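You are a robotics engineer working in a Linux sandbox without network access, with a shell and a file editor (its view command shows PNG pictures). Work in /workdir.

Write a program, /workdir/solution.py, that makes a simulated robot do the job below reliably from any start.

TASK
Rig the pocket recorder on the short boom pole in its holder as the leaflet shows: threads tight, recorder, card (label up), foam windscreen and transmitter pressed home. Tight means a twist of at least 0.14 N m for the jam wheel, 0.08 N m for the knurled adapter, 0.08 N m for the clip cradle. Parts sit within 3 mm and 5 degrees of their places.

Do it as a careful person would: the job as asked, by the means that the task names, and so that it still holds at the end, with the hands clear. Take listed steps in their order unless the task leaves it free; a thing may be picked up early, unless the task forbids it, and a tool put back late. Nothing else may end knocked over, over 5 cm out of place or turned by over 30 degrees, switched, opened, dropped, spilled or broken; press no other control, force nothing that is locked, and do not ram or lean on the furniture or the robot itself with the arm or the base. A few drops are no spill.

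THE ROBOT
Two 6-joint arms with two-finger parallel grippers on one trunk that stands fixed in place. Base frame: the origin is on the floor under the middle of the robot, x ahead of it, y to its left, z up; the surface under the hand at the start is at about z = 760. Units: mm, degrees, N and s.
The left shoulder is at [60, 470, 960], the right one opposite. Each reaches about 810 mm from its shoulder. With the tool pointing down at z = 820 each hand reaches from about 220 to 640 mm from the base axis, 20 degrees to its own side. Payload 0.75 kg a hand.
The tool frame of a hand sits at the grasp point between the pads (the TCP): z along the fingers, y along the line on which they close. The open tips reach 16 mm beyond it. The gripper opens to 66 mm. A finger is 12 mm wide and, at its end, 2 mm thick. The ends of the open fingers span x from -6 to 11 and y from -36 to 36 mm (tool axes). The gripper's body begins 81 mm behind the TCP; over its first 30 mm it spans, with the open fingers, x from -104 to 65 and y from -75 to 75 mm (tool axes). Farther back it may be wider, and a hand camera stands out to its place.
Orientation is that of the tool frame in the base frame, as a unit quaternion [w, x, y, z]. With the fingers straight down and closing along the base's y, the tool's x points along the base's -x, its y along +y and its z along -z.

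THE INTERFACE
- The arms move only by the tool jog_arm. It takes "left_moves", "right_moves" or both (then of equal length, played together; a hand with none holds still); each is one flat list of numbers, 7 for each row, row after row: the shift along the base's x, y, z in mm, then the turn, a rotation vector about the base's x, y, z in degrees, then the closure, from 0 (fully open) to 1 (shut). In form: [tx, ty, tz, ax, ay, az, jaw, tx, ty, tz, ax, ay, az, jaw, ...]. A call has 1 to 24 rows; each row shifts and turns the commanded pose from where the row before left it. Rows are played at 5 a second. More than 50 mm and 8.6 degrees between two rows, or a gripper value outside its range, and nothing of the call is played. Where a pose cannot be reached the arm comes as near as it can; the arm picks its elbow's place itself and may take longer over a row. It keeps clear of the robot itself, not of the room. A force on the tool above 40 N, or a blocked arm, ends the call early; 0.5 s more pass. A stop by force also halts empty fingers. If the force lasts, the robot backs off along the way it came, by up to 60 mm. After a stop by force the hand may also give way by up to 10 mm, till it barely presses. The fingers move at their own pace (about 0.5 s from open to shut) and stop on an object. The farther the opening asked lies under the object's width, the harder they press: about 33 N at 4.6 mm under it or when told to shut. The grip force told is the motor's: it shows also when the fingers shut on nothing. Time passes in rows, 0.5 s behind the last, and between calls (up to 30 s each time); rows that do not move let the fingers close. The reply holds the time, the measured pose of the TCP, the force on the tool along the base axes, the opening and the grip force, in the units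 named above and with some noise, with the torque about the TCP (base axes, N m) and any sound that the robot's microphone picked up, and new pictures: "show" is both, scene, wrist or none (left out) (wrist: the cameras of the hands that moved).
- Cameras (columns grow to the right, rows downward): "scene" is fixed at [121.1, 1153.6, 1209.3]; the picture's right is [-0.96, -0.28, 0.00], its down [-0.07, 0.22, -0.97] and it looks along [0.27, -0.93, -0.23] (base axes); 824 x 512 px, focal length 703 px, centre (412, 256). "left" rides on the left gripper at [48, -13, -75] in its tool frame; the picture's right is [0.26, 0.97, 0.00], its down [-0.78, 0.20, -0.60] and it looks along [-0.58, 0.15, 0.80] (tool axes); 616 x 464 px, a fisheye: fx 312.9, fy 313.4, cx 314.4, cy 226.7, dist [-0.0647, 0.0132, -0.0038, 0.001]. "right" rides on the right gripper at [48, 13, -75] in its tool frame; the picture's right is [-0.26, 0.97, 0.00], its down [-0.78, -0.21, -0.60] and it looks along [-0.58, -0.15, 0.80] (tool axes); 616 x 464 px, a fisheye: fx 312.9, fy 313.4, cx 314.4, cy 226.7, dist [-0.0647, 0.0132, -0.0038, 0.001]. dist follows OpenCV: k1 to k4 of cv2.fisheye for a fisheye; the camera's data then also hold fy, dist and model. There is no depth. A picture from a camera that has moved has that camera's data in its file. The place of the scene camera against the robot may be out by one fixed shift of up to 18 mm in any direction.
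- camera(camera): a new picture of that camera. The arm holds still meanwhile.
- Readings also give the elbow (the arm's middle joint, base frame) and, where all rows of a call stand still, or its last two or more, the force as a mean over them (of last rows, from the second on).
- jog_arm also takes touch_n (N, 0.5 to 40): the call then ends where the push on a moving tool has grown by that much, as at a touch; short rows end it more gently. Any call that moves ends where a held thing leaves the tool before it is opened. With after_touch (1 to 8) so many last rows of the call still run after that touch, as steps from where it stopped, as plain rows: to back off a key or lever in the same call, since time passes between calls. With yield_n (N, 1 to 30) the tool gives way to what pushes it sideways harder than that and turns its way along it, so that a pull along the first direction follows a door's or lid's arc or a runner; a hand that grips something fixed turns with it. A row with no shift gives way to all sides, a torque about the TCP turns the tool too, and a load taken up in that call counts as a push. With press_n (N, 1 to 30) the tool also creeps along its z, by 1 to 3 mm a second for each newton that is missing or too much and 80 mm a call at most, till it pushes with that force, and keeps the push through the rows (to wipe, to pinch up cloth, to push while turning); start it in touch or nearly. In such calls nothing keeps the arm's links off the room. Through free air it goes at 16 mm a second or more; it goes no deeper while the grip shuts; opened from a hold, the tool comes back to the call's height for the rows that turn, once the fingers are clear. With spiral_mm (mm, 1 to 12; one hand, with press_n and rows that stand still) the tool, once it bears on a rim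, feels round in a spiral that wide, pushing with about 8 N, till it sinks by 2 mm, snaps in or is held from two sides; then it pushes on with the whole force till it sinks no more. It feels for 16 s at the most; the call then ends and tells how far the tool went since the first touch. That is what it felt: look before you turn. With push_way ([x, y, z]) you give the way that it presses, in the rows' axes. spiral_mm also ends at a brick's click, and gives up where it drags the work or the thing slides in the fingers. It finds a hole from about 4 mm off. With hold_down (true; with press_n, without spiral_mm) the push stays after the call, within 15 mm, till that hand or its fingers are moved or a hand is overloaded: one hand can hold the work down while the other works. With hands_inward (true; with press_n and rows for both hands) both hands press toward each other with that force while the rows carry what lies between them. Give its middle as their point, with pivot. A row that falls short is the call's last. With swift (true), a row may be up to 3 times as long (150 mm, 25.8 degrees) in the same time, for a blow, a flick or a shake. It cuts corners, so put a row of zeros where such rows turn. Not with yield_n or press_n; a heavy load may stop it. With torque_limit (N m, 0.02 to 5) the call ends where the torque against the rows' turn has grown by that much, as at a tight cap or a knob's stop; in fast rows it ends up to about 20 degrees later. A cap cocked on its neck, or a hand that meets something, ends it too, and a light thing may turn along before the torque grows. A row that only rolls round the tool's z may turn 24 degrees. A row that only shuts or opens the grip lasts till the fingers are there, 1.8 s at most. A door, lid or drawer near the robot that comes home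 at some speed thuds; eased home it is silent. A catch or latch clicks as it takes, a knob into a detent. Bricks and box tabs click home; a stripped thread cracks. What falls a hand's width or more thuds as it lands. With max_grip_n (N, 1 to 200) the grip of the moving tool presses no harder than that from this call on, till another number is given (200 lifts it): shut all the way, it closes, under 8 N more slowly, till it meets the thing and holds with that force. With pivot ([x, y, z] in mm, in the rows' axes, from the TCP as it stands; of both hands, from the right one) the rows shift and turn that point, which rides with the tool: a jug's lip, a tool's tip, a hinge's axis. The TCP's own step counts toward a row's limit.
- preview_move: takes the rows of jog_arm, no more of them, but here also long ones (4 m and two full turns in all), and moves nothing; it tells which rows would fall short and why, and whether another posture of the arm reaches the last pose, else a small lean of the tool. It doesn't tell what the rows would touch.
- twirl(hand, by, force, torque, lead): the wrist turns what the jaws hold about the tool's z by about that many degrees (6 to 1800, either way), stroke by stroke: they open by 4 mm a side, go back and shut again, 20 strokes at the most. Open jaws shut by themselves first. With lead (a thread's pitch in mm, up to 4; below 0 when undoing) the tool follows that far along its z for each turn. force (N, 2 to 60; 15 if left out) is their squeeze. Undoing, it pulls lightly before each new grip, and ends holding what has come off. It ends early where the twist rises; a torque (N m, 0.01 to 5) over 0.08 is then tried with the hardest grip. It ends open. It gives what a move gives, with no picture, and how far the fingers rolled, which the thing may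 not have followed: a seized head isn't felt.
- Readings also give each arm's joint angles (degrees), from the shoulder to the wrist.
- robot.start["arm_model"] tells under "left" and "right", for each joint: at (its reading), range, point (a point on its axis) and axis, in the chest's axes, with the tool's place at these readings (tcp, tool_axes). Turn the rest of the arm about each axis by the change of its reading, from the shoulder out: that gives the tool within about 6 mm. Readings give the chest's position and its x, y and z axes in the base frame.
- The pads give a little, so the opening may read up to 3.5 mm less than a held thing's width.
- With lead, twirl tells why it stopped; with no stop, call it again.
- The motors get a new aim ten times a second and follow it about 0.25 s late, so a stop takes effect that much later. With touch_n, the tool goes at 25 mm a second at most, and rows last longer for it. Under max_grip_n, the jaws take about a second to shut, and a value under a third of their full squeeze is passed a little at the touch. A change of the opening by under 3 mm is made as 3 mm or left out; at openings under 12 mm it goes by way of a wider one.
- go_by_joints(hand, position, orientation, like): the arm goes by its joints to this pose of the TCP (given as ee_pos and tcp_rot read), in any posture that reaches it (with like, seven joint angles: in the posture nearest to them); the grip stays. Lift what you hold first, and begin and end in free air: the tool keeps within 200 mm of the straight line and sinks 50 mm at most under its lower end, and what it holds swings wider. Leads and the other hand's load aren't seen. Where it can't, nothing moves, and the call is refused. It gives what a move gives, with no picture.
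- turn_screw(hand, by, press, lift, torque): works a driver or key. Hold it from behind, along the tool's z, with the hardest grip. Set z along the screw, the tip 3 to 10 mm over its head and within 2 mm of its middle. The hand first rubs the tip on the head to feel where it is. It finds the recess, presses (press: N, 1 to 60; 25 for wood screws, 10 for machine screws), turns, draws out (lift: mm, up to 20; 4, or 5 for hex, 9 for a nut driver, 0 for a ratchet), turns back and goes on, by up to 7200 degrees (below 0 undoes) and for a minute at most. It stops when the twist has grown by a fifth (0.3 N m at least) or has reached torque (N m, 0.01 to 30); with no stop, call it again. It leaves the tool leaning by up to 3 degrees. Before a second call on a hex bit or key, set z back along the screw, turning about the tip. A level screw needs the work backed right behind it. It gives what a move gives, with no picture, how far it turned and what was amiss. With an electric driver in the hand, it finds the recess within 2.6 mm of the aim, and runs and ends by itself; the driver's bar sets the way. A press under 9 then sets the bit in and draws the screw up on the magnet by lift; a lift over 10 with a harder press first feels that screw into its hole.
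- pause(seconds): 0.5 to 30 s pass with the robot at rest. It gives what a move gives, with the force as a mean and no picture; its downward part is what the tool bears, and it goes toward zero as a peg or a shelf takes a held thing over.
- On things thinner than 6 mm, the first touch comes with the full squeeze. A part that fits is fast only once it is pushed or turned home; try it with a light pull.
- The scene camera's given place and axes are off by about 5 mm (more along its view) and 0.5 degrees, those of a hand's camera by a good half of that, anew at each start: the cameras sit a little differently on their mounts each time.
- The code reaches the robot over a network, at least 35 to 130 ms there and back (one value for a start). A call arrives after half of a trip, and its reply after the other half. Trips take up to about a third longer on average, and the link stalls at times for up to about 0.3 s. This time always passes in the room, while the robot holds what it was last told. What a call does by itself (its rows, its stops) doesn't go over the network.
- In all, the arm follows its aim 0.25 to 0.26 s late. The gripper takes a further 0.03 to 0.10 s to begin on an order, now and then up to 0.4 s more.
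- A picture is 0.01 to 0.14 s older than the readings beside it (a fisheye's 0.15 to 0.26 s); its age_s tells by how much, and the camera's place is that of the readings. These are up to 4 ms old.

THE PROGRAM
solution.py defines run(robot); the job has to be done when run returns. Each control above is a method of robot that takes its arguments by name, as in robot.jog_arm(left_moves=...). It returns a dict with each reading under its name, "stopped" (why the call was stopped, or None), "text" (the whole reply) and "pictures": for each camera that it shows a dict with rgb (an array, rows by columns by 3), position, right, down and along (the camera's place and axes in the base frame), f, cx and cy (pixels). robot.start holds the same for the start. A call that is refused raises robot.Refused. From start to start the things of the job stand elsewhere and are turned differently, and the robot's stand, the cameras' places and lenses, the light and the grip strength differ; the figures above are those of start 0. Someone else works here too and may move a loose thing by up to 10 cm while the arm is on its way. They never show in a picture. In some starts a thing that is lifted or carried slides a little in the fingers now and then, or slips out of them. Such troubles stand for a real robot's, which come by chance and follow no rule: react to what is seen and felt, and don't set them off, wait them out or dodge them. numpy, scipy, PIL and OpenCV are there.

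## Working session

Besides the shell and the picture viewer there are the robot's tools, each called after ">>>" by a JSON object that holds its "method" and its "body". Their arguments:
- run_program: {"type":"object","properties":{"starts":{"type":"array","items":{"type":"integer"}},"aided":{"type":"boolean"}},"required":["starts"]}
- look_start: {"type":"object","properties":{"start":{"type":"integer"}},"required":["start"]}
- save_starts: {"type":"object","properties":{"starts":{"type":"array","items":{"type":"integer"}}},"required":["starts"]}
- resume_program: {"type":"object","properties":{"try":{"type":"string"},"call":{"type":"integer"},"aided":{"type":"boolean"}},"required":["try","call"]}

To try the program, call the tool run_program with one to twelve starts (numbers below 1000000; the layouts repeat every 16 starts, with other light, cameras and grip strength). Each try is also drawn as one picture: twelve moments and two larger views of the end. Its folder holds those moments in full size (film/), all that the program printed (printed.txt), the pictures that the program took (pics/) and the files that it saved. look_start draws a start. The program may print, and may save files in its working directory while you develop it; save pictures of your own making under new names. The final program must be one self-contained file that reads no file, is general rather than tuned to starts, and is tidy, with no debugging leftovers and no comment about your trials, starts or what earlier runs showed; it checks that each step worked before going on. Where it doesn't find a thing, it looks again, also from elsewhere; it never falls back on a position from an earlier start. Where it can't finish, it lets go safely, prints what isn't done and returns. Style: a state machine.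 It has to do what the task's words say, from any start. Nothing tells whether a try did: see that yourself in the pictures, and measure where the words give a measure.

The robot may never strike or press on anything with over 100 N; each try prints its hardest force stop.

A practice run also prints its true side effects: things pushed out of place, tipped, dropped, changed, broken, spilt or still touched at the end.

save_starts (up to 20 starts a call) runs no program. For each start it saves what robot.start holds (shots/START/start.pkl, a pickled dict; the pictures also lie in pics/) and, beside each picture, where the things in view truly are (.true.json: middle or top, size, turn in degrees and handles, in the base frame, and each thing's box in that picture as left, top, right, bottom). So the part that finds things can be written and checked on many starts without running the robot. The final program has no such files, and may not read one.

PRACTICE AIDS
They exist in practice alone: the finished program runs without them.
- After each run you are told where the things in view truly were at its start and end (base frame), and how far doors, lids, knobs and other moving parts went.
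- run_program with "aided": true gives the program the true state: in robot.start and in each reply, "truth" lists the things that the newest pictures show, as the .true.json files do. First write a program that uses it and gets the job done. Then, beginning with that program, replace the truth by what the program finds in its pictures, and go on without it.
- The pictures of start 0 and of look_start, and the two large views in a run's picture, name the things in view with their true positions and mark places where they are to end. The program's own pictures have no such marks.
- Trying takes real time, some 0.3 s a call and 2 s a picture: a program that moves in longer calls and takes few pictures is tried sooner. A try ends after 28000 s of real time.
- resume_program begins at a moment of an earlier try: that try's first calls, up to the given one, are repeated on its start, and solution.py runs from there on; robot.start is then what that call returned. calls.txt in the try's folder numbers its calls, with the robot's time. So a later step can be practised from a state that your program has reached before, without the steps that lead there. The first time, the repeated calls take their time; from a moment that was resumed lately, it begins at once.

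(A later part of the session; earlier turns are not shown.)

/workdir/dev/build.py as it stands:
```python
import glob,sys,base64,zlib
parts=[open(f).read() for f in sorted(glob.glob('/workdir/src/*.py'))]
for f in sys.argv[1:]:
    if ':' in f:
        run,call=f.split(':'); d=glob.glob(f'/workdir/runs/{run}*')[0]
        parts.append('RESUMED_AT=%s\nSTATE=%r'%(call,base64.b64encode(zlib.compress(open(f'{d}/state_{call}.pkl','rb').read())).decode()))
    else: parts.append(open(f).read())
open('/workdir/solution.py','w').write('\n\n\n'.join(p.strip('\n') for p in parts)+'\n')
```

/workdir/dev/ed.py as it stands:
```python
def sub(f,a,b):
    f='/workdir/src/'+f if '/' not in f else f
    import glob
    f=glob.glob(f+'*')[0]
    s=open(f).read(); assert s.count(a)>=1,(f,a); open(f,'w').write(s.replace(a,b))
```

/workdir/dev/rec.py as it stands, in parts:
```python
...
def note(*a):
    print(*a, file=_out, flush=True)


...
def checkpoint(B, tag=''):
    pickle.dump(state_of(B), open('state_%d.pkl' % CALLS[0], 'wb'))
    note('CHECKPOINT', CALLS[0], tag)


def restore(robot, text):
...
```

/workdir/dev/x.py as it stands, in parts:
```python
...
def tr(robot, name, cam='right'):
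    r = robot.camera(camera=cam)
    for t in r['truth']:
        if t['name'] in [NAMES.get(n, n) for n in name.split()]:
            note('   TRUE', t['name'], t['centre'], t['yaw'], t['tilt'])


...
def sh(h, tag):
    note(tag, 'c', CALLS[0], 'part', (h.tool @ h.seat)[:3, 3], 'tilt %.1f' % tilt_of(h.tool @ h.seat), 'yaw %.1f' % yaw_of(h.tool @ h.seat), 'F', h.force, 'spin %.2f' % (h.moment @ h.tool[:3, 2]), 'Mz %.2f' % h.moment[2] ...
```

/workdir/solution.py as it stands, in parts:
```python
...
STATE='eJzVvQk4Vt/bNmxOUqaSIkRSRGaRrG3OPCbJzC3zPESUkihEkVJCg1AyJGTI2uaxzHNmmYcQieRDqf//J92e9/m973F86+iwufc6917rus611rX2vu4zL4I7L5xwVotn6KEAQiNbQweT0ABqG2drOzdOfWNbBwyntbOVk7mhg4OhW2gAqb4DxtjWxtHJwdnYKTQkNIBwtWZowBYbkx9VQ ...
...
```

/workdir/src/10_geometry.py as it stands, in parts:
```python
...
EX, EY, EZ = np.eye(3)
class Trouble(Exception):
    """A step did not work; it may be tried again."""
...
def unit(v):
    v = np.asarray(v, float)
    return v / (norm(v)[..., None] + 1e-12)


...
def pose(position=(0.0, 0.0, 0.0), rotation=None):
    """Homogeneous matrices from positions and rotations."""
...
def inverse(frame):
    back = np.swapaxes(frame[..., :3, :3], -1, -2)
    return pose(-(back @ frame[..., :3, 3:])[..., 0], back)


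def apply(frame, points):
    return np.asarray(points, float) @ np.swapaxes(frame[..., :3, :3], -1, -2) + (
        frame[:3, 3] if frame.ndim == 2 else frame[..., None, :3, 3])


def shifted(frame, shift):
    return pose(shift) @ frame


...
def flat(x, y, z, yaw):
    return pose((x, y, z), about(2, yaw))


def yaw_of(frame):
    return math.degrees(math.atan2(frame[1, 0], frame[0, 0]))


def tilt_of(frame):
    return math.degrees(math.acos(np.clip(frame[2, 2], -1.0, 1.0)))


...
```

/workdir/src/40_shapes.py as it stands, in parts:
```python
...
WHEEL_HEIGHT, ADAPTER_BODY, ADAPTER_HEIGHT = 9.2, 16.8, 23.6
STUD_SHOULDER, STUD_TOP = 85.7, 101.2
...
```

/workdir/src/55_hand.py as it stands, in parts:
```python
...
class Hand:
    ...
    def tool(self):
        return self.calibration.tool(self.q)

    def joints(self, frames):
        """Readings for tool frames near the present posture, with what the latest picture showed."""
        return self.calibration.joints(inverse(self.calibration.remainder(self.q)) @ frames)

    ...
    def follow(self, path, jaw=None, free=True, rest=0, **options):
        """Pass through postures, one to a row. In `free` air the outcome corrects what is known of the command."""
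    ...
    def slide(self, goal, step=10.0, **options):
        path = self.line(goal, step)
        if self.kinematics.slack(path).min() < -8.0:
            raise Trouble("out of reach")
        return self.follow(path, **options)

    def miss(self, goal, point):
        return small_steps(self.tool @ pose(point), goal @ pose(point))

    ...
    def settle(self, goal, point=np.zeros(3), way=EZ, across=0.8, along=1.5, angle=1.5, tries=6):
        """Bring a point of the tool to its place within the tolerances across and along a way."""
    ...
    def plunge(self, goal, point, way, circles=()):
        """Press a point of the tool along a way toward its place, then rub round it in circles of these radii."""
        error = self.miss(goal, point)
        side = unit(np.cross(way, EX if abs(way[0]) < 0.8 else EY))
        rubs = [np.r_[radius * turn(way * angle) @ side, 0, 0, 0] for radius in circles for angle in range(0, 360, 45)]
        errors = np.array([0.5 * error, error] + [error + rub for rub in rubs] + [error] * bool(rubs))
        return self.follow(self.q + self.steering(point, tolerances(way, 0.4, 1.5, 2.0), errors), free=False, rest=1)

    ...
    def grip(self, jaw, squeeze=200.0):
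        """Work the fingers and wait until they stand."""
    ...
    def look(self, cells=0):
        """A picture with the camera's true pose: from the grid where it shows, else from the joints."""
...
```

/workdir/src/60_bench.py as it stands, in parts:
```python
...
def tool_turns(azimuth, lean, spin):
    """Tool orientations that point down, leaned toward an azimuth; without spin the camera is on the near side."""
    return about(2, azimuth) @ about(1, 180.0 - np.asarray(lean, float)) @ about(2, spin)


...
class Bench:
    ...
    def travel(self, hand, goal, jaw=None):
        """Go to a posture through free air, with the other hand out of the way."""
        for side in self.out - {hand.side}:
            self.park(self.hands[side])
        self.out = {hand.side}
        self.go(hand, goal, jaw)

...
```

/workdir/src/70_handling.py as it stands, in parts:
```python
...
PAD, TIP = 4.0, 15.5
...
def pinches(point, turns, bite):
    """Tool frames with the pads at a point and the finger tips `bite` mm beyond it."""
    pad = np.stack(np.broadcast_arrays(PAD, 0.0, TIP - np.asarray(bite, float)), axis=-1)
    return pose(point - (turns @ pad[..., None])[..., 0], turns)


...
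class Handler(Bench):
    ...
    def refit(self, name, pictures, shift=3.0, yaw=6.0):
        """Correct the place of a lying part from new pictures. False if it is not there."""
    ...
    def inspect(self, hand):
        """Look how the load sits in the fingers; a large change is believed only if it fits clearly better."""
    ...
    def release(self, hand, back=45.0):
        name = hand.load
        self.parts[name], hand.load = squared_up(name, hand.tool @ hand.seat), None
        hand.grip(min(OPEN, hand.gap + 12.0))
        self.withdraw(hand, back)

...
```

```bash
cd /workdir; grep -v -e ^look -e tight/ -e ^inspect runs/016*/notes.txt | cut -c1-100
```

```text
== offset (0, 0)
over False c 425 part [ 78.1   1.1 119.3] tilt 0.6 yaw -180.0 F [ 6.3  5.7 -1.2] spin -0.06 Mz 0.06 
plunged c 426 part [ 74.5   1.7 118.1] tilt 1.0 yaw 179.9 F [-1.8 -0.6  0.4] spin 0.05 Mz -0.05 gap 
seen c 428 part [ 74.6  -0.2 119.6] tilt 1.9 yaw -179.6 F [-1.2 -0.9  0.5] spin 0.04 Mz -0.04 gap 57
rub(1.2,) c 429 part [ 74.8   0.1 117.8] tilt 1.9 yaw 179.8 F [-2.3 -3.1  1.6] spin -0.03 Mz 0.03 ga
seen c 431 part [ 74.7  -0.8 118.3] tilt 2.9 yaw 179.6 F [-2.7 -2.8  1.5] spin 0.00 Mz 0.00 gap 57.7
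rub(2.4,) c 432 part [ 75.4  -0.9 118.1] tilt 2.8 yaw 179.9 F [-6.  -6.7 -0.1] spin 0.06 Mz -0.06 ga
seen c 434 part [ 75.3  -0.8 118.1] tilt 2.9 yaw 179.8 F [-4.2 -5.9  0.7] spin 0.03 Mz -0.03 gap 57.
rub(3.6,) c 435 part [ 75.4  -0.9 118.1] tilt 2.9 yaw 179.9 F [1.7 1.8 4.3] spin -0.01 Mz 0.01 gap 5
seen c 437 part [ 75.4  -0.9 118.1] tilt 2.9 yaw 179.9 F [2.2 1.  4.1] spin 0.01 Mz -0.01 gap 57.7
up c 440 part [ 74.8  -0.4 128.3] tilt 3.0 yaw 179.8 F [ 3.2  2.6 -1.5] spin 0.02 Mz -0.02 gap 57.7
== offset (1, 0)
over False c 446 part [ 76.3  -0.3 121.9] tilt 2.5 yaw -179.9 F [ 1.9  2.2 -0.7] spin 0.08 Mz -0.08 
plunged c 447 part [ 75.4  -0.8 118.5] tilt 2.9 yaw 179.9 F [-5.4 -5.8  0.5] spin -0.07 Mz 0.07 gap 
seen c 449 part [ 75.5  -0.9 118.3] tilt 3.1 yaw 179.7 F [-6.4 -6.6  0.3] spin -0.08 Mz 0.08 gap 57.
rub(1.2,) c 450 part [ 75.5  -0.9 118.2] tilt 3.0 yaw 179.7 F [0.4 1.4 5.4] spin 0.08 Mz -0.08 gap 5
seen c 452 part [ 75.5  -0.9 118.1] tilt 3.0 yaw 179.7 F [0.8 0.3 5.3] spin 0.09 Mz -0.09 gap 57.7
rub(2.4,) c 453 part [ 75.5  -0.9 118.1] tilt 3.0 yaw 179.7 F [1.8 2.1 6.2] spin 0.08 Mz -0.08 gap 5
seen c 455 part [ 75.4  -0.8 118.1] tilt 3.0 yaw 179.7 F [1.3 1.3 7.3] spin 0.10 Mz -0.10 gap 57.7
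rub(3.6,) c 456 part [ 75.5  -0.9 118.1] tilt 3.0 yaw 179.7 F [-2.5 -2.7  2.3] spin 0.04 Mz -0.04 ga
seen c 458 part [ 75.5  -0.8 118.2] tilt 3.1 yaw 179.7 F [-2.2 -2.4  3.9] spin 0.05 Mz -0.05 gap 57.
up c 461 part [ 74.8  -1.2 127.4] tilt 3.4 yaw 179.7 F [-0.1 -0.7 -3.7] spin -0.00 Mz 0.00 gap 57.7
== offset (-1, 0)
over True c 467 part [ 73.7   0.2 120.6] tilt 1.6 yaw 179.9 F [ 5.7  5.8 -0.1] spin 0.03 Mz -0.03 ga
plunged c 468 part [ 75.7  -0.4 119. ] tilt 1.5 yaw 179.7 F [1.4 0.5 2.6] spin 0.03 Mz -0.03 gap 57.
seen c 470 part [ 75.5  -0.9 119. ] tilt 2.0 yaw 179.8 F [1.  2.3 1.8] spin 0.00 Mz 0.00 gap 57.7
rub(1.2,) c 471 part [ 75.   -1.5 118. ] tilt 2.1 yaw 179.9 F [-0.6 -1.3  2.3] spin -0.04 Mz 0.04 ga
seen c 473 part [ 75.3  -0.3 117.5] tilt 1.2 yaw 179.6 F [-0.3 -0.7  3. ] spin -0.04 Mz 0.04 gap 57.
rub(2.4,) c 474 part [ 75.3  -0.4 117.5] tilt 1.3 yaw 180.0 F [-0.4 -0.1  2.7] spin -0.03 Mz 0.03 ga
seen c 476 part [ 75.3  -0.3 117.3] tilt 1.1 yaw 180.0 F [0.9 0.3 2.9] spin -0.02 Mz 0.02 gap 57.7
rub(3.6,) c 477 part [ 75.4  -0.4 117.3] tilt 1.1 yaw -179.9 F [4.3 4.5 5.2] spin 0.03 Mz -0.02 gap 
seen c 479 part [ 75.3  -0.3 117.4] tilt 1.1 yaw -180.0 F [4.  4.7 5.1] spin 0.01 Mz -0.01 gap 57.7
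up c 482 part [ 74.7  -1.6 126.1] tilt 1.3 yaw -179.9 F [-0.1 -0.2 -4.4] spin 0.01 Mz -0.01 gap 57.7
== offset (0, 1)
over False c 488 part [ 75.3   0.1 119.2] tilt 1.3 yaw 179.8 F [ 3.7  3.3 -1.2] spin -0.01 Mz 0.01 g
plunged c 489 part [ 75.5  -0.1 118.8] tilt 1.4 yaw 179.6 F [-1.7 -1.   2.5] spin 0.13 Mz -0.12 gap 
seen c 491 part [ 75.6   0.1 118.6] tilt 1.5 yaw 179.6 F [-2.2 -1.1  1.8] spin 0.10 Mz -0.09 gap 57.
rub(1.2,) c 492 part [ 75.2   0.2 117.2] tilt 1.4 yaw 179.6 F [-9.4 -8.2 -1.5] spin 0.03 Mz -0.04 ga
seen c 494 part [ 75.5  -0.3 117.2] tilt 1.2 yaw 179.8 F [-7.5 -7.6 -2.7] spin 0.01 Mz -0.02 gap 57.
rub(2.4,) c 495 part [ 75.6  -0.2 117. ] tilt 1.1 yaw 179.8 F [0.2 1.4 6.4] spin 0.13 Mz -0.12 gap 5
seen c 497 part [ 75.6  -0.1 117.2] tilt 1.1 yaw 179.7 F [0.5 1.6 5.8] spin 0.16 Mz -0.15 gap 57.7
rub(3.6,) c 498 part [ 75.6   0.1 117.2] tilt 1.1 yaw 179.9 F [-7.  -7.7 -0.5] spin 0.08 Mz -0.09 ga
seen c 500 part [ 75.8  -0.  117.3] tilt 1.0 yaw 179.8 F [-8.  -7.4 -0.7] spin 0.13 Mz -0.14 gap 57.
up c 503 part [ 75.8   0.1 128.1] tilt 0.7 yaw 179.8 F [-0.1  0.9 -3.6] spin 0.02 Mz -0.02 gap 57.7
== offset (0, -1)
over True c 508 part [ 75.4  -0.5 120.7] tilt 1.4 yaw 179.9 F [-3.5 -3.5 -1.3] spin 0.03 Mz -0.03 ga
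plunged c 509 part [ 75.9  -0.  117.6] tilt 1.9 yaw 180.0 F [-11.6  -9.1   1.7] spin 0.05 Mz -0.05 g
seen c 511 part [ 75.7  -0.1 117.2] tilt 1.3 yaw 180.0 F [-9.9 -9.7  1.2] spin 0.11 Mz -0.11 gap 57.
rub(1.2,) c 512 part [ 75.7  -0.3 117.3] tilt 1.4 yaw 179.6 F [-4.1 -3.7  4.9] spin 0.09 Mz -0.08 ga
seen c 514 part [ 75.8  -0.1 117.1] tilt 1.0 yaw 179.7 F [-3.6 -3.8  4.8] spin 0.05 Mz -0.04 gap 57.
rub(2.4,) c 515 part [ 75.7  -0.  117. ] tilt 1.0 yaw 180.0 F [-1.5  0.2  7. ] spin 0.10 Mz -0.09 ga
seen c 517 part [ 75.9  -0.2 117. ] tilt 0.9 yaw -180.0 F [-1.6 -1.   6.1] spin 0.12 Mz -0.11 gap 57
up c 520 part [ 76.6   0.3 123.1] tilt 0.9 yaw 179.9 F [ 0.1  1.4 -2.7] spin 0.03 Mz -0.03 gap 57.7
== offset (2, 0)
over True c 521 part [ 77.2   0.4 120.5] tilt 0.9 yaw 179.9 F [-5.4 -5.1 -0.7] spin 0.02 Mz -0.02 ga
plunged c 522 part [ 76.5   0.3 117.6] tilt 1.4 yaw -180.0 F [-11.9 -11.2  -0.2] spin 0.15 Mz -0.13 
seen c 524 part [ 76.1  -0.1 117.1] tilt 1.1 yaw 179.5 F [-12.   -9.2  -0.6] spin 0.17 Mz -0.15 gap 
rub(1.2,) c 525 part [ 76.1  -0.2 117.3] tilt 1.1 yaw 179.9 F [-11.3  -9.7  -0.7] spin 0.09 Mz -0.06
seen c 527 part [ 76.1  -0.  117.2] tilt 1.2 yaw 179.9 F [-11.5 -10.   -1. ] spin 0.09 Mz -0.06 gap 
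rub(2.4,) c 528 part [ 76.2  -0.  117.3] tilt 1.1 yaw -179.9 F [-2.1 -0.9  4. ] spin 0.10 Mz -0.08 g
seen c 530 part [ 76.1   0.  117.3] tilt 1.3 yaw 180.0 F [-1.6 -1.3  3.2] spin 0.12 Mz -0.10 gap 57.
rub(3.6,) c 531 part [ 76.2  -0.2 117.5] tilt 1.3 yaw 179.5 F [-6.5 -5.7  2.7] spin 0.09 Mz -0.08 ga
seen c 533 part [ 76.2   0.1 117.3] tilt 1.3 yaw 179.3 F [-6.4 -5.1  1.4] spin 0.11 Mz -0.10 gap 57.
up c 536 part [ 76.5   0.3 126.5] tilt 1.3 yaw 179.3 F [ 0.6  0.2 -3.9] spin 0.05 Mz -0.05 gap 57.7
== offset (-2, 0)
over False c 542 part [ 74.7   0.1 121.5] tilt 2.5 yaw -180.0 F [ 0.9  0.5 -0.9] spin 0.01 Mz -0.02 
plunged c 543 part [ 74.4   1.5 119.7] tilt 2.5 yaw 179.4 F [-5.5 -5.5  0.4] spin -0.08 Mz 0.09 gap 
seen c 545 part [ 74.3   1.4 119.3] tilt 2.6 yaw 179.3 F [-5.3 -4.9  0.5] spin -0.09 Mz 0.10 gap 57.
rub(1.2,) c 546 part [ 76.   -0.2 117.1] tilt 2.8 yaw 179.3 F [-3.5 -1.4  1.7] spin 0.14 Mz -0.06 ga
seen c 548 part [ 76.1   0.1 117.2] tilt 2.4 yaw 179.5 F [-2.8 -2.2  1.3] spin 0.14 Mz -0.06 gap 58.
rub(2.4,) c 549 part [ 76.1   0.1 117.3] tilt 2.7 yaw 179.0 F [-6.2 -4.5  2. ] spin 0.17 Mz -0.09 ga
seen c 551 part [ 76.3   0.2 117.2] tilt 2.2 yaw 179.0 F [-5.9 -4.1  1.6] spin 0.16 Mz -0.08 gap 58.
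rub(3.6,) c 552 part [ 76.1   0.1 117.3] tilt 2.4 yaw 179.0 F [-2.1 -1.9  0.9] spin 0.04 Mz 0.00 gap
seen c 554 part [ 76.3   0.2 117.2] tilt 1.9 yaw 178.9 F [-1.9 -1.1  0.2] spin 0.04 Mz 0.01 gap 58.4
up c 557 part [ 78.3   2.  128.1] tilt 1.3 yaw 178.9 F [-2.2  0.  -3.7] spin 0.06 Mz -0.06 gap 58.4
== offset (0, 2)
over False c 563 part [ 75.7   1.1 119.5] tilt 1.8 yaw 179.8 F [ 3.4  2.3 -1.5] spin -0.00 Mz 0.00 g
plunged c 564 part [ 76.1   1.1 116.9] tilt 1.7 yaw 179.6 F [-7.7 -7.5 -0.4] spin 0.06 Mz -0.01 gap 
seen c 566 part [ 76.4   0.3 117.2] tilt 1.7 yaw 179.7 F [-7.7 -6.6 -0.6] spin 0.06 Mz -0.01 gap 58.
rub(1.2,) c 567 part [ 76.4   0.4 117.2] tilt 1.7 yaw 179.5 F [-7.6 -7.9 -0.8] spin 0.04 Mz 0.01 gap
seen c 569 part [ 76.4   0.3 117.3] tilt 1.7 yaw 179.4 F [-7.9 -7.7 -0.8] spin 0.03 Mz 0.03 gap 58.4
rub(2.4,) c 570 part [ 76.5   0.5 117.2] tilt 1.8 yaw 179.5 F [2.6 2.6 6.8] spin 0.22 Mz -0.15 gap 5
seen c 572 part [ 76.5   0.4 117.2] tilt 1.8 yaw 179.6 F [1.8 2.4 7.2] spin 0.26 Mz -0.19 gap 58.4
rub(3.6,) c 573 part [ 76.5   0.5 117.1] tilt 1.8 yaw 179.5 F [-0.1  0.   3.5] spin 0.03 Mz 0.01 gap
seen c 575 part [ 76.6   0.4 117.2] tilt 1.8 yaw 179.5 F [0.9 0.2 4.2] spin -0.00 Mz 0.05 gap 58.4
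up c 578 part [ 74.8   0.5 125.9] tilt 2.0 yaw 179.5 F [ 0.  -0.5 -4.5] spin 0.02 Mz -0.02 gap 58.4
== offset (0, -2)
over False c 584 part [ 74.7  -2.  119.5] tilt 2.7 yaw 179.5 F [ 1.6  1.4 -0.8] spin 0.02 Mz -0.02 g
plunged c 585 part [ 75.6  -1.1 119.1] tilt 2.5 yaw 179.5 F [-6.  -4.2  1.8] spin 0.02 Mz -0.02 gap 
seen c 587 part [ 75.6  -1.4 119.3] tilt 2.6 yaw 179.5 F [-5.4 -5.4  2.4] spin 0.05 Mz -0.05 gap 58.
rub(1.2,) c 588 part [ 74.5  -1.7 119.4] tilt 2.9 yaw 179.5 F [-0.8 -1.3  5.7] spin 0.06 Mz -0.03 ga
seen c 590 part [ 74.7  -1.6 119.3] tilt 3.0 yaw 179.5 F [-2.4 -0.8  5.6] spin 0.15 Mz -0.12 gap 58.
rub(2.4,) c 591 part [ 74.9  -1.3 119.1] tilt 3.0 yaw 179.5 F [-6.4 -5.7  1.4] spin 0.05 Mz -0.03 ga
seen c 593 part [ 74.8  -1.8 119.3] tilt 3.5 yaw 179.6 F [-5.4 -5.2  1. ] spin 0.06 Mz -0.05 gap 58.
rub(3.6,) c 594 part [ 76.9  -0.6 118. ] tilt 3.2 yaw 179.7 F [0.2 1.  3.3] spin 0.04 Mz 0.06 gap 58
seen c 596 part [ 76.6   0.4 117.2] tilt 1.9 yaw 179.2 F [0.7 0.7 4. ] spin 0.05 Mz 0.04 gap 58.4
up c 599 part [ 77.1   1.5 127.9] tilt 1.8 yaw 179.0 F [ 5.4  5.1 -1.2] spin 0.04 Mz -0.04 gap 58.4
== offset (2.5, 2.5)
over False c 605 part [ 78.2   2.7 119.2] tilt 2.0 yaw 179.6 F [8.  8.3 3.8] spin 0.01 Mz 0.00 gap 5
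plunged c 606 part [ 76.8   1.5 117.6] tilt 2.5 yaw 179.6 F [-3.7 -4.   1.7] spin 0.03 Mz -0.03 gap 
seen c 608 part [ 76.7   1.2 119. ] tilt 3.6 yaw 179.6 F [-4.1 -1.8  2.4] spin -0.02 Mz 0.02 gap 58.
rub(1.2,) c 609 part [ 77.    0.5 119.2] tilt 3.6 yaw 179.8 F [-10.3  -9.    2. ] spin 0.17 Mz -0.09
seen c 611 part [ 76.9   0.4 117.3] tilt 1.9 yaw 179.2 F [-9.5 -8.5  3.4] spin 0.19 Mz -0.10 gap 58.
rub(2.4,) c 612 part [ 77.1   0.5 117.3] tilt 1.9 yaw 179.3 F [-1.1 -0.6  7.3] spin 0.30 Mz -0.22 ga
seen c 614 part [ 77.    0.6 117.3] tilt 1.8 yaw 179.3 F [-0.7 -0.1  7.4] spin 0.30 Mz -0.22 gap 58.
rub(3.6,) c 615 part [ 76.9   0.6 117.4] tilt 1.7 yaw 179.5 F [-8.6 -7.8  1.3] spin -0.04 Mz 0.07 ga
seen c 617 part [ 77.    0.6 117.5] tilt 1.6 yaw 179.5 F [-7.8 -7.3  0.6] spin -0.00 Mz 0.03 gap 58.
up c 620 part [ 75.2  -1.4 123.7] tilt 1.9 yaw 179.5 F [-0.1  0.4 -3. ] spin -0.01 Mz 0.00 gap 58.8
== offset (0, 0)
over False c 626 part [ 76.7   0.3 117.3] tilt 1.7 yaw 179.7 F [ 7.1  7.7 -0.5] spin 0.01 Mz 0.00 ga
plunged c 627 part [ 76.7   0.4 117.2] tilt 1.6 yaw 179.7 F [4.4 4.6 4.4] spin 0.05 Mz 0.00 gap 58.8
seen c 629 part [ 76.9   0.5 117.3] tilt 1.6 yaw 179.8 F [2.8 2.7 4.2] spin 0.09 Mz -0.05 gap 58.8
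rub(1.2,) c 630 part [ 76.9   0.5 117.4] tilt 1.8 yaw 179.5 F [2.8 2.7 3.5] spin -0.06 Mz 0.11 gap 5
seen c 632 part [ 76.9   0.5 117.4] tilt 1.7 yaw 179.4 F [2.7 2.8 5.2] spin -0.07 Mz 0.11 gap 58.8
rub(2.4,) c 633 part [ 76.9   0.3 117.5] tilt 2.0 yaw 179.7 F [3.6 2.7 5.2] spin 0.10 Mz -0.03 gap 5
seen c 635 part [ 76.9   0.5 117.3] tilt 1.9 yaw 179.6 F [3.9 5.  4.3] spin 0.09 Mz -0.03 gap 58.8
rub(3.6,) c 636 part [ 76.8   0.3 117.5] tilt 2.2 yaw 179.8 F [-1.6 -1.5  1.7] spin 0.01 Mz 0.05 gap
seen c 638 part [ 76.9   0.6 117.3] tilt 1.8 yaw 179.8 F [-1.4 -1.4  1.6] spin 0.00 Mz 0.06 gap 58.8
up c 641 part [ 75.3  -0.9 126.5] tilt 2.2 yaw 179.7 F [-4.8 -4.1 -3. ] spin 0.00 Mz 0.00 gap 58.8
```

```bash
cd /workdir/dev; python - <<'EOF'
from ed import sub
sub('55','''    def wait(self, rows=1, **options):''','''    def relax(self):
        """Stop pushing on whatever the tool touches."""
        self.follow([self.q], free=False)

    def wait(self, rows=1, **options):''')
sub('70','''        name = hand.load
        self.parts[name], hand.load''','''        name = hand.load
        hand.relax()
        self.parts[name], hand.load''')
EOF
cat > e11.py <<'EOF'
def experiment(robot):
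    B=restore(robot,STATE); B.__class__=Rigger; h=B.hands['right']; s=B.parts['stud']; c=s[:3,3]
    zc=STUD_SHOULDER+WHEEL_HEIGHT+ADAPTER_BODY
    at=lambda z,d=0: s@flat(0,0,zc+z,180+d)@inverse(h.seat)
    ok=h.settle(at(9.5),h.seat[:3,3],across=.5,along=1.5); sh(h,f'over {ok}')
    h.plunge(at(3.5),h.seat[:3,3],-EZ,(2.4,3.6)); sh(h,'plunged')
    B.inspect(h); sh(h,'seen'); tr(robot,'cradle')
    s=flat(*(h.tool@h.seat)[:2,3],0,0)
    h.follow(h.joints(np.array([at(3.5,-a) for a in np.arange(0,61,6)])),free=False); sh(h,'turned'); tr(robot,'cradle')
    h.relax(); sh(h,'relaxed')
    T=h.tool
    h.plunge(shifted(T,(0,0,6)),h.seat[:3,3],EZ); sh(h,f'pull'); B.inspect(h); sh(h,'seen')
    tr(robot,'cradle pole')
    h.relax(); sh(h,'back')
    B.release(h); tr(robot,'cradle'); note(B.parts['cradle'][:3,3],yaw_of(B.parts['cradle']))
    B.refit('cradle',[h.look()]); note(B.parts['cradle'][:3,3],yaw_of(B.parts['cradle']),tilt_of(B.parts['cradle']))
    checkpoint(B,'cradle started')
    y0=yaw_of(B.parts['cradle'])
    R=tool_turns(0,0,0); h.grip(0)
    tip=lambda yaw,z,x=-21: pinches(apply(s@flat(0,0,zc+z,yaw),(x,-34,0)),R,0.0)
    B.travel(h,h.calibration.joints(tip(y0+25,70)))
    h.slide(tip(y0+25,30),5)
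    yaw=y0+25
    for k in range(50):
        n=90 if k<10 else 30
        h.follow(h.joints(np.array([tip(yaw-a,30) for a in np.arange(10,n+1,10)])),free=False); yaw-=n
        t=unit(np.cross((h.tool@pose((PAD,0,TIP)))[:3,3]-c,EZ)); m=h.miss(tip(yaw,30),(PAD,0,TIP))[:3]
        note(k,'yaw',round(yaw),'miss',m,'lag %.1f'%(m@t),'F',h.force,'Ft %.1f'%(h.force@t),h.stopped); tr(robot,'cradle')
        if m@t>6: break
    checkpoint(B,'cranked'); tr(robot,'pole adapter wheel')
EOF
python build.py rec.py x.py 014:419 e11.py
```

```text
(no output)
```

>>> {"method": "resume_program", "body": {"try": "014_start10", "call": 419, "aided": true}}

```text
start 10: the program ran to its end; ended at 796 s after 128 calls; force stops 0; side effects: none; picture: runs/017_start10/film.png
truly, at the start (base frame, mm): jam wheel middle [312.0, -226.0, 776.0], turned -165.0 degrees; knurled adapter middle [267.0, -158.0, 780.0], turned 52.0 degrees; clip cradle middle [338.0, 187.0, 791.0], turned 3.0 degrees; pocket recorder middle [373.0, -333.0, 786.0], turned -9.0 degrees; recorder card middle [288.0, -430.0, 789.0], turned -90.0 degrees; foam windscreen middle [438.0, -450.0, 792.0], turned -90.0 degrees; plug-in transmitter middle [275.0, -310.0, 779.0], turned -90.0 degrees; short boom pole middle [438.0, 8.0, 821.0], turned -180.0 degrees; work board middle [363.0, -150.0, 773.0], turned -90.0 degrees; fur windscreen middle [565.0, -225.0, 812.0], turned 11.0 degrees; leaflet middle [625.0, 139.0, 893.0], turned -89.0 degrees; level rocker middle [639.0, -258.0, 837.0], turned to -0.0 degrees (shut 0.0, open 8.0)
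truly, at the end (base frame, mm): jam wheel middle [438.0, -150.0, 861.0], turned -165.0 degrees; knurled adapter middle [438.0, -150.0, 878.0], turned 169.0 degrees; clip cradle middle [560.0, -136.0, 775.0], turned 92.0 degrees; pocket recorder middle [373.0, -333.0, 786.0], turned -9.0 degrees; recorder card middle [288.0, -430.0, 789.0], turned -90.0 degrees; foam windscreen middle [438.0, -450.0, 792.0], turned -90.0 degrees; plug-in transmitter middle [275.0, -310.0, 779.0], turned -90.0 degrees; short boom pole middle [438.0, 7.0, 821.0], turned 180.0 degrees; work board middle [363.0, -150.0, 773.0], turned -90.0 degrees; fur windscreen middle [565.0, -225.0, 812.0], turned 11.0 degrees; level rocker middle [639.0, -258.0, 837.0], turned to -0.0 degrees (shut 0.0, open 8.0); lock wheel middle [671.0, -206.0, 800.0], turned to 0.0 degrees (shut 0.0, open 180.0); audio recorder middle [654.0, -258.0, 801.0], turned 11.0 degrees; card flap middle [666.0, -269.0, 836.0], turned to 0.9 degrees (shut 0.0, open 140.0); microphone cable middle [710.0, -152.0, 810.0]; record key middle [661.0, -281.0, 821.0], slid to -0.0 (shut 0.0, open 1.0)
truly, parts that move: level rocker turns from 0 (shut) to 8 (open) degrees: -0 at the start, -0 to -0 on the way, -0 at the end; menu key slides from 0 (shut) to 1 (open) mm: -0 at the start, -0 to -0 on the way, -0 at the end; lock wheel turns from 0 (shut) to 180 (open) degrees: 0 at the start, 0 to 0 on the way, 0 at the end; card flap turns from 0 (shut) to 140 (open) degrees: 0.9 at the start, 0.9 to 0.9 on the way, 0.9 at the end; record key slides from 0 (shut) to 1 (open) mm: -0 at the start, -0 to -0 on the way, -0 at the end; play key slides from 0 (shut) to 1 (open) mm: -0 at the start, -0 to -0 on the way, -0 at the end
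```

```bash
cd /workdir; grep -v -e ^look -e tight/  runs/017*/notes.txt | cut -c1-120
```

```text
over False c 425 part [ 75.8   1.2 119.7] tilt 0.9 yaw 180.0 F [ 6.1  5.4 -1.4] spin 0.00 Mz 0.00 gap 57.7
plunged c 426 part [ 76.1  -1.1 117. ] tilt 0.4 yaw -179.9 F [-0.9 -2.3  3.5] spin -0.01 Mz 0.02 gap 57.7
inspect cradle [-0.3  1.9  2.   2.6  0.2  0.5] 0.75 0.69 [0.1 0.1 0.1 0.3 0.3 0.1] 57.7
seen c 428 part [ 76.2  -3.2 119.1] tilt 2.3 yaw -179.5 F [-1.2 -2.   3.2] spin 0.03 Mz -0.02 gap 57.7
   TRUE clip cradle [439.0, -149.0, 909.0] -179.0 3
turned c 430 part [ 73.4  -1.2 118.2] tilt 0.7 yaw 120.6 F [6.2 6.8 2. ] spin -0.05 Mz 0.05 gap 57.7
   TRUE clip cradle [440.0, -149.0, 909.0] 120.0 1
relaxed c 432 part [ 73.4  -1.3 117.4] tilt 0.7 yaw 120.5 F [ 2.6  3.  -1.4] spin 0.09 Mz -0.09 gap 57.7
pull c 433 part [ 73.2  -1.5 121.9] tilt 0.9 yaw 120.4 F [ 6.1  5.8 -0.4] spin 0.09 Mz -0.09 gap 57.7
inspect cradle [ 0.3 -0.2  0.4  0.4 -0.1 -0.1] 0.72 0.69 [0.1 0.1 0.1 0.4 0.4 0.1] 57.7
seen c 435 part [ 73.4  -0.9 123. ] tilt 1.0 yaw 120.3 F [ 5.9  4.9 -2. ] spin 0.06 Mz -0.06 gap 57.7
   TRUE clip cradle [439.0, -150.0, 913.0] 120.0 1
   TRUE short boom pole [438.0, 7.0, 821.0] 180.0 0
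back c 437 part [ 72.4  -1.6 123.6] tilt 1.1 yaw 120.3 F [-2.7 -0.7 -1.1] spin 0.05 Mz -0.05 gap 57.7
   TRUE clip cradle [560.0, -136.0, 775.0] 92.0 163
[ 71.6  -2.4 123.7] 120.3131182089654
refit cradle [-0.6  1.1 -0.  -0.1  0.3  1.6] 0.15 0.87
[ 71.6  -2.4 123.7] 120.3131182089654 1.2234922157246815
CHECKPOINT 443 cradle started
0 yaw 55 miss [-1.4  1.4  1.6] lag 0.7 F [7.4 5.4 0.1] Ft -8.9 None
   TRUE clip cradle [560.0, -136.0, 775.0] 92.0 163
1 yaw -35 miss [-0.6 -1.   0.6] lag -0.6 F [-1.  -1.3  0. ] Ft -0.7 None
   TRUE clip cradle [560.0, -136.0, 775.0] 92.0 163
2 yaw -125 miss [-1.  -1.7 -0.7] lag -1.6 F [-6.2 -6.4 -2.7] Ft -8.1 None
   TRUE clip cradle [560.0, -136.0, 775.0] 92.0 163
3 yaw -215 miss [-0.9  0.1 -0.9] lag -0.4 F [6.4 6.6 1.3] Ft -4.3 None
   TRUE clip cradle [560.0, -136.0, 775.0] 92.0 163
4 yaw -305 miss [-0.9  0.8  0.9] lag 0.5 F [8.  6.1 0.7] Ft -9.8 None
   TRUE clip cradle [560.0, -136.0, 775.0] 92.0 163
5 yaw -395 miss [-0.2  0.8  0.9] lag 0.8 F [-5.3 -5.6 -0.8] Ft -2.2 None
   TRUE clip cradle [560.0, -136.0, 775.0] 92.0 163
6 yaw -485 miss [ 0.5 -0.2  0.3] lag 0.4 F [-7.2 -5.8 -1.9] Ft -9.0 None
   TRUE clip cradle [560.0, -136.0, 775.0] 92.0 163
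7 yaw -575 miss [-1.   0.8  0.4] lag -1.1 F [6.7 6.6 1. ] Ft -4.4 None
   TRUE clip cradle [560.0, -136.0, 775.0] 92.0 163
8 yaw -665 miss [-0.2 -1.6  1.5] lag 0.9 F [8.4 5.9 0.1] Ft -10.1 None
   TRUE clip cradle [560.0, -136.0, 775.0] 92.0 163
9 yaw -755 miss [ 1.3 -1.8  0.8] lag -2.2 F [-5.8 -5.7 -0.3] Ft -2.6 None
   TRUE clip cradle [560.0, -136.0, 775.0] 92.0 163
10 yaw -785 miss [0.  0.3 0.6] lag 0.3 F [-5.6 -5.1 -1.7] Ft -5.2 None
   TRUE clip cradle [560.0, -136.0, 775.0] 92.0 163
11 yaw -815 miss [-0.3 -0.6  0.3] lag -0.7 F [-5.5 -6.1 -0.7] Ft -8.1 None
   TRUE clip cradle [560.0, -136.0, 775.0] 92.0 163
12 yaw -845 miss [ 1.1 -1.  -0.4] lag 0.5 F [-6.7 -6.  -1.2] Ft -8.6 None
   TRUE clip cradle [560.0, -136.0, 775.0] 92.0 163
13 yaw -875 miss [-0.1 -1.  -0. ] lag 0.0 F [-7.6 -6.9 -1.8] Ft -6.5 None
   TRUE clip cradle [560.0, -136.0, 775.0] 92.0 163
14 yaw -905 miss [-0.5 -1.3 -0.9] lag 0.4 F [-8.4 -6.1 -0.8] Ft -2.5 None
   TRUE clip cradle [560.0, -136.0, 775.0] 92.0 163
15 yaw -935 miss [-0.2  1.5  2.3] lag -1.5 F [9.  8.  0.2] Ft -5.1 None
   TRUE clip cradle [560.0, -136.0, 775.0] 92.0 163
16 yaw -965 miss [0.4 0.1 2.1] lag -0.1 F [7.9 7.3 0.8] Ft -8.7 None
   TRUE clip cradle [560.0, -136.0, 775.0] 92.0 163
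17 yaw -995 miss [-0.2 -0.4  1.3] lag 0.4 F [ 8.8  6.1 -0.3] Ft -10.3 None
   TRUE clip cradle [560.0, -136.0, 775.0] 92.0 163
18 yaw -1025 miss [-1.5 -0.1  2.3] lag 1.4 F [7.7 6.7 0.3] Ft -9.8 None
   TRUE clip cradle [560.0, -136.0, 775.0] 92.0 163
19 yaw -1055 miss [ 0.3 -0.1  1.5] lag -0.3 F [ 6.7  4.3 -0.9] Ft -6.3 None
   TRUE clip cradle [560.0, -136.0, 775.0] 92.0 163
20 yaw -1085 miss [0.2 0.1 1.3] lag -0.1 F [ 7.5  4.9 -0.2] Ft -3.7 None
   TRUE clip cradle [560.0, -136.0, 775.0] 92.0 163
21 yaw -1115 miss [0.4 0.4 0.6] lag 0.2 F [-3.8 -6.2 -0.9] Ft -3.6 None
   TRUE clip cradle [560.0, -136.0, 775.0] 92.0 163
22 yaw -1145 miss [-0.5  0.8  1.1] lag 0.8 F [-5.  -4.7 -1.2] Ft -4.7 None
   TRUE clip cradle [560.0, -136.0, 775.0] 92.0 163
23 yaw -1175 miss [-1.2  1.  -0.9] lag 0.2 F [-4.7 -6.5 -1.7] Ft -8.0 None
   TRUE clip cradle [560.0, -136.0, 775.0] 92.0 163
24 yaw -1205 miss [ 1.4 -2.4 -1.3] lag 0.2 F [-7.7 -6.3 -0.8] Ft -9.6 None
   TRUE clip cradle [560.0, -136.0, 775.0] 92.0 163
25 yaw -1235 miss [-0.   0.4 -0.7] lag -0.1 F [-7.1 -6.5 -1.5] Ft -6.1 None
   TRUE clip cradle [560.0, -136.0, 775.0] 92.0 163
26 yaw -1265 miss [-1.3 -0.1 -1.3] lag -0.9 F [-8.9 -6.9 -1.9] Ft -2.0 None
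   TRUE clip cradle [560.0, -136.0, 775.0] 92.0 163
27 yaw -1295 miss [0.2 0.3 2.2] lag -0.3 F [9.5 7.4 0.3] Ft -4.1 None
   TRUE clip cradle [560.0, -136.0, 775.0] 92.0 163
28 yaw -1325 miss [ 0.5 -1.7  1.5] lag 1.6 F [9.6 8.1 1. ] Ft -9.5 None
   TRUE clip cradle [560.0, -136.0, 775.0] 92.0 163
29 yaw -1355 miss [-1.6 -0.8  1. ] lag 1.6 F [8.8 7.7 0.5] Ft -11.5 None
   TRUE clip cradle [560.0, -136.0, 775.0] 92.0 163
30 yaw -1385 miss [-1.6 -1.6  1. ] lag 2.1 F [ 7.3  5.4 -0.2] Ft -8.9 None
   TRUE clip cradle [560.0, -136.0, 775.0] 92.0 163
31 yaw -1415 miss [-1.1  1.1  1.5] lag 1.1 F [7.4 4.8 0. ] Ft -7.1 None
   TRUE clip cradle [560.0, -136.0, 775.0] 92.0 163
32 yaw -1445 miss [-0.4 -1.9  2. ] lag -0.7 F [ 6.9  5.4 -0.4] Ft -2.8 None
   TRUE clip cradle [560.0, -136.0, 775.0] 92.0 163
33 yaw -1475 miss [ 0.9 -0.  -0.6] lag -0.4 F [-5.6 -4.4 -1.5] Ft -1.3 None
   TRUE clip cradle [560.0, -136.0, 775.0] 92.0 163
34 yaw -1505 miss [-0.4 -0.6 -0.8] lag -0.6 F [-5.6 -5.  -0.9] Ft -5.2 None
   TRUE clip cradle [560.0, -136.0, 775.0] 92.0 163
35 yaw -1535 miss [-0.2 -1.1 -1.8] lag -1.0 F [-6.6 -6.8 -0.8] Ft -9.3 None
   TRUE clip cradle [560.0, -136.0, 775.0] 92.0 163
36 yaw -1565 miss [ 2.5  0.2 -0.2] lag 2.3 F [-8.5 -6.3 -1. ] Ft -10.5 None
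   TRUE clip cradle [560.0, -136.0, 775.0] 92.0 163
37 yaw -1595 miss [-0.6 -0.7 -1.6] lag -0.5 F [-6.9 -6.8 -2.4] Ft -5.7 None
   TRUE clip cradle [560.0, -136.0, 775.0] 92.0 163
38 yaw -1625 miss [-0.6  0.4 -2. ] lag -0.7 F [-8.7 -7.8 -1.5] Ft -1.3 None
   TRUE clip cradle [560.0, -136.0, 775.0] 92.0 163
39 yaw -1655 miss [ 0.  -0.9 -2.2] lag 0.8 F [7.4 5.8 0.1] Ft -3.0 None
   TRUE clip cradle [560.0, -136.0, 775.0] 92.0 163
40 yaw -1685 miss [ 1.7 -1.1  0.7] lag 0.8 F [9.  7.5 0.5] Ft -8.9 None
   TRUE clip cradle [560.0, -136.0, 775.0] 92.0 163
41 yaw -1715 miss [ 0.4 -1.   1.2] lag 0.6 F [8.4 6.5 0.2] Ft -10.3 None
   TRUE clip cradle [560.0, -136.0, 775.0] 92.0 163
42 yaw -1745 miss [ 0.3  1.2 -0. ] lag -0.8 F [ 7.6  6.1 -0.9] Ft -9.3 None
   TRUE clip cradle [560.0, -136.0, 775.0] 92.0 163
43 yaw -1775 miss [-0.5  0.4  0.8] lag 0.5 F [7.7 5.4 0.3] Ft -7.3 None
   TRUE clip cradle [560.0, -136.0, 775.0] 92.0 163
44 yaw -1805 miss [-0.4 -0.4  0.3] lag 0.1 F [ 6.8  5.2 -1. ] Ft -3.0 None
   TRUE clip cradle [560.0, -136.0, 775.0] 92.0 163
45 yaw -1835 miss [0.2 0.2 0.1] lag 0.1 F [-5.7 -5.7 -0.7] Ft -2.3 None
   TRUE clip cradle [560.0, -136.0, 775.0] 92.0 163
46 yaw -1865 miss [-0.7  0.4 -0.2] lag 0.4 F [-6.3 -6.6 -0.9] Ft -6.7 None
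   TRUE clip cradle [560.0, -136.0, 775.0] 92.0 163
47 yaw -1895 miss [-0.7 -1.6  0. ] lag -1.7 F [-5.7 -6.5 -1.4] Ft -8.6 None
   TRUE clip cradle [560.0, -136.0, 775.0] 92.0 163
48 yaw -1925 miss [-0.1 -0.3 -0.1] lag -0.2 F [-6.3 -6.1 -0.9] Ft -8.2 None
   TRUE clip cradle [560.0, -136.0, 775.0] 92.0 163
49 yaw -1955 miss [-0.4 -0.8 -0.8] lag -0.3 F [-8.2 -7.5 -1.2] Ft -6.9 None
   TRUE clip cradle [560.0, -136.0, 775.0] 92.0 163
CHECKPOINT 546 cranked
   TRUE jam wheel [438.0, -150.0, 861.0] -165.0 0
   TRUE knurled adapter [438.0, -150.0, 878.0] 169.0 0
   TRUE short boom pole [438.0, 7.0, 821.0] 180.0 0
```

```bash
cd /workdir/dev; grep -n "def relax\|def plunge\|def steering" ../src/55_hand.py; cat >> ../src/80_rigging.py <<'EOF'

    def start_thread(self, hand, yaw, rim, entry):
        """Set the held part over the screw's end at height `rim`, down to `entry`, and turn it till it holds."""
        def at(height, turned=0.0, offset=(0.0, 0.0)):
            return flat(*(self.parts["stud"][:2, 3] + offset), height, yaw - turned) @ inverse(hand.seat)

        self.travel(hand, hand.calibration.joints(at(rim + 18.0)))
        for attempt in range(6):
            offset = self.random.normal(0.0, 0.3 * attempt, 2)
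            self.inspect(hand)
            hand.slide(at(rim + 6.0), 4.0)
            hand.settle(at(rim + 3.5, 0.0, offset), hand.seat[:3, 3], across=0.5, along=1.5)
            sh(hand, 'over')
            for circles in ((), (2.4,), (2.4, 3.6)):
                hand.plunge(at(entry - 1.5, 0.0, offset), hand.seat[:3, 3], -EZ, circles)
                self.inspect(hand)
                sh(hand, 'plunged')
                if circles and hand.part[2, 3] < max(entry + 1.0, rim - 2.5):
                    break
            offset = hand.part[:2, 3] - self.parts["stud"][:2, 3]
            if hand.part[2, 3] < rim + 0.3:
                hand.follow(hand.joints(np.array([at(entry - 1.5, turned, offset) for turned in range(0, 61, 6)])), free=False)
                sh(hand, 'turned')
                hand.plunge(shifted(hand.tool, 6.0 * EZ), hand.seat[:3, 3], EZ)
                self.inspect(hand)
                sh(hand, 'pulled')
                if hand.part[2, 3] < entry + 2.5:
                    self.parts["stud"] = shifted(self.parts["stud"], np.r_[0.5 * offset, 0.0])
                    return
            hand.slide(shifted(hand.tool, (rim + 10.0 - hand.part[2, 3]) * EZ), 4.0)
            hand.slide(at(rim + 12.0))
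        raise Trouble("the %s did not catch its thread" % hand.load)
EOF
python - <<'EOF'
from ed import sub
sub('55','''    def joints(self, frames):''','''    @property
    def part(self):
        return self.tool @ self.seat

    def joints(self, frames):''')
EOF
cat > e11.py <<'EOF'
def experiment(robot):
    B=restore(robot,STATE); B.__class__=Rigger; h=B.hands['right']
    zc=STUD_SHOULDER+WHEEL_HEIGHT+ADAPTER_BODY
    B.start_thread(h,180.0,zc+7.2,zc+5.2); s=B.parts['stud']; c=s[:3,3]
    B.release(h); tr(robot,'cradle'); note(B.parts['cradle'][:3,3],yaw_of(B.parts['cradle']))
    if not B.refit('cradle',[h.look()]): return
    note(B.parts['cradle'][:3,3],yaw_of(B.parts['cradle']),tilt_of(B.parts['cradle']))
    checkpoint(B,'cradle started')
    y0=yaw_of(B.parts['cradle'])
    R=tool_turns(0,0,0); h.grip(0)
    tip=lambda yaw,z,x=-21: pinches(apply(s@flat(0,0,zc+z,yaw),(x,-34,0)),R,0.0)
    B.travel(h,h.calibration.joints(tip(y0+25,70)))
    h.slide(tip(y0+25,30),5)
    yaw=y0+25
    for k in range(30):
        n=180 if k<5 else 30
        h.follow(h.joints(np.array([tip(yaw-a,30) for a in np.arange(10,n+1,10)])),free=False); yaw-=n
        t=unit(np.cross((h.tool@pose((PAD,0,TIP)))[:3,3]-c,EZ)); m=h.miss(tip(yaw,30),(PAD,0,TIP))[:3]
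        T=[x for x in robot.camera(camera='right')['truth'] if x['name']=='clip cradle'][0]
        note(k,'yaw',round(yaw),'lag %.1f'%(m@t),'Ft %.1f'%(h.force@t),h.stopped,T['centre'],T['yaw'])
        if m@t>6: break
    checkpoint(B,'cranked'); tr(robot,'pole adapter wheel')
EOF
python build.py rec.py x.py 014:419 e11.py
```

```text
115:    def steering(self, point, metric, errors):
138:    def plunge(self, goal, point, way, circles=()):
146:    def relax(self):
```

>>> {"method": "resume_program", "body": {"try": "014_start10", "call": 419, "aided": true}}

```text
start 10: the program ran to its end; ended at 716 s after 32 calls; force stops 0; side effects: bm cradle is still touched; picture: runs/018_start10/film.png
truly, at the start (base frame, mm): jam wheel middle [312.0, -226.0, 776.0], turned -165.0 degrees; knurled adapter middle [267.0, -158.0, 780.0], turned 52.0 degrees; clip cradle middle [338.0, 187.0, 791.0], turned 3.0 degrees; pocket recorder middle [373.0, -333.0, 786.0], turned -9.0 degrees; recorder card middle [288.0, -430.0, 789.0], turned -90.0 degrees; foam windscreen middle [438.0, -450.0, 792.0], turned -90.0 degrees; plug-in transmitter middle [275.0, -310.0, 779.0], turned -90.0 degrees; short boom pole middle [438.0, 8.0, 821.0], turned -180.0 degrees; work board middle [363.0, -150.0, 773.0], turned -90.0 degrees; fur windscreen middle [565.0, -225.0, 812.0], turned 11.0 degrees; leaflet middle [625.0, 139.0, 893.0], turned -89.0 degrees; level rocker middle [639.0, -258.0, 837.0], turned to -0.0 degrees (shut 0.0, open 8.0)
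truly, at the end (base frame, mm): jam wheel middle [438.0, -150.0, 861.0], turned -165.0 degrees; knurled adapter middle [438.0, -150.0, 878.0], turned 169.0 degrees; clip cradle middle [437.0, -152.0, 907.0], turned -29.0 degrees; pocket recorder middle [373.0, -333.0, 786.0], turned -9.0 degrees; recorder card middle [288.0, -430.0, 789.0], turned -90.0 degrees; foam windscreen middle [438.0, -450.0, 792.0], turned -90.0 degrees; plug-in transmitter middle [275.0, -310.0, 779.0], turned -90.0 degrees; work board middle [363.0, -150.0, 773.0], turned -90.0 degrees; fur windscreen middle [565.0, -225.0, 812.0], turned 11.0 degrees; short boom pole middle [438.0, 8.0, 821.0], turned 180.0 degrees; level rocker middle [639.0, -258.0, 837.0], turned to -0.0 degrees (shut 0.0, open 8.0); audio recorder middle [654.0, -258.0, 801.0], turned 11.0 degrees; card flap middle [666.0, -269.0, 836.0], turned to 0.9 degrees (shut 0.0, open 140.0); lock wheel middle [671.0, -206.0, 800.0], turned to 0.0 degrees (shut 0.0, open 180.0); record key middle [661.0, -281.0, 821.0], slid to -0.0 (shut 0.0, open 1.0); play key middle [661.0, -281.0, 801.0], slid to -0.0 (shut 0.0, open 1.0)
truly, parts that move: level rocker turns from 0 (shut) to 8 (open) degrees: -0 at the start, -0 to -0 on the way, -0 at the end; menu key slides from 0 (shut) to 1 (open) mm: -0 at the start, -0 to -0 on the way, -0 at the end; lock wheel turns from 0 (shut) to 180 (open) degrees: 0 at the start, 0 to 0 on the way, 0 at the end; card flap turns from 0 (shut) to 140 (open) degrees: 0.9 at the start, 0.9 to 0.9 on the way, 0.9 at the end; record key slides from 0 (shut) to 1 (open) mm: -0 at the start, -0 to -0 on the way, -0 at the end; play key slides from 0 (shut) to 1 (open) mm: -0 at the start, -0 to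 -0 on the way, -0 at the end
```

```bash
cd /workdir; grep -v -e ^look -e tight/ -e ^inspect $(ls -d runs/* | tail -1)/notes.txt | cut -c1-110
```

```text
over c 429 part [ 76.2   1.9 122.6] tilt 0.2 yaw 179.9 F [1.2 1.9 0.8] spin 0.02 Mz -0.02 gap 57.7
plunged c 432 part [ 75.2  -0.5 117. ] tilt 0.5 yaw 179.3 F [-5.1 -4.7  0.4] spin 0.05 Mz -0.04 gap 57.7
plunged c 435 part [ 75.3  -0.5 117. ] tilt 0.5 yaw 180.0 F [-3.2 -4.2  3.7] spin 0.05 Mz -0.04 gap 57.7
turned c 436 part [ 74.4  -0.4 116.6] tilt 0.2 yaw 120.1 F [7.4 7.  2.4] spin -0.05 Mz 0.05 gap 57.7
pulled c 439 part [ 74.2  -0.2 117.1] tilt 0.4 yaw 120.1 F [  2.5   2.1 -10.6] spin -0.07 Mz 0.06 gap 57.7
   TRUE clip cradle [440.0, -149.0, 907.0] 120.0 0
[ 74.3  -0.2 117.1] 120.09580787919464
refit cradle [-0.5 -2.8 -0.2  0.2  0.2  0.1] 0.6 0.89
[ 77.    0.8 116.8] 120.21305884041433 0.6817657703030003
CHECKPOINT 445 cradle started
0 yaw -35 lag 6.2 Ft -1.6 None [437.0, -152.0, 907.0] -29.0
CHECKPOINT 450 cranked
   TRUE jam wheel [438.0, -150.0, 861.0] -165.0 0
   TRUE knurled adapter [438.0, -150.0, 878.0] 169.0 0
   TRUE short boom pole [438.0, 8.0, 821.0] 180.0 0
```

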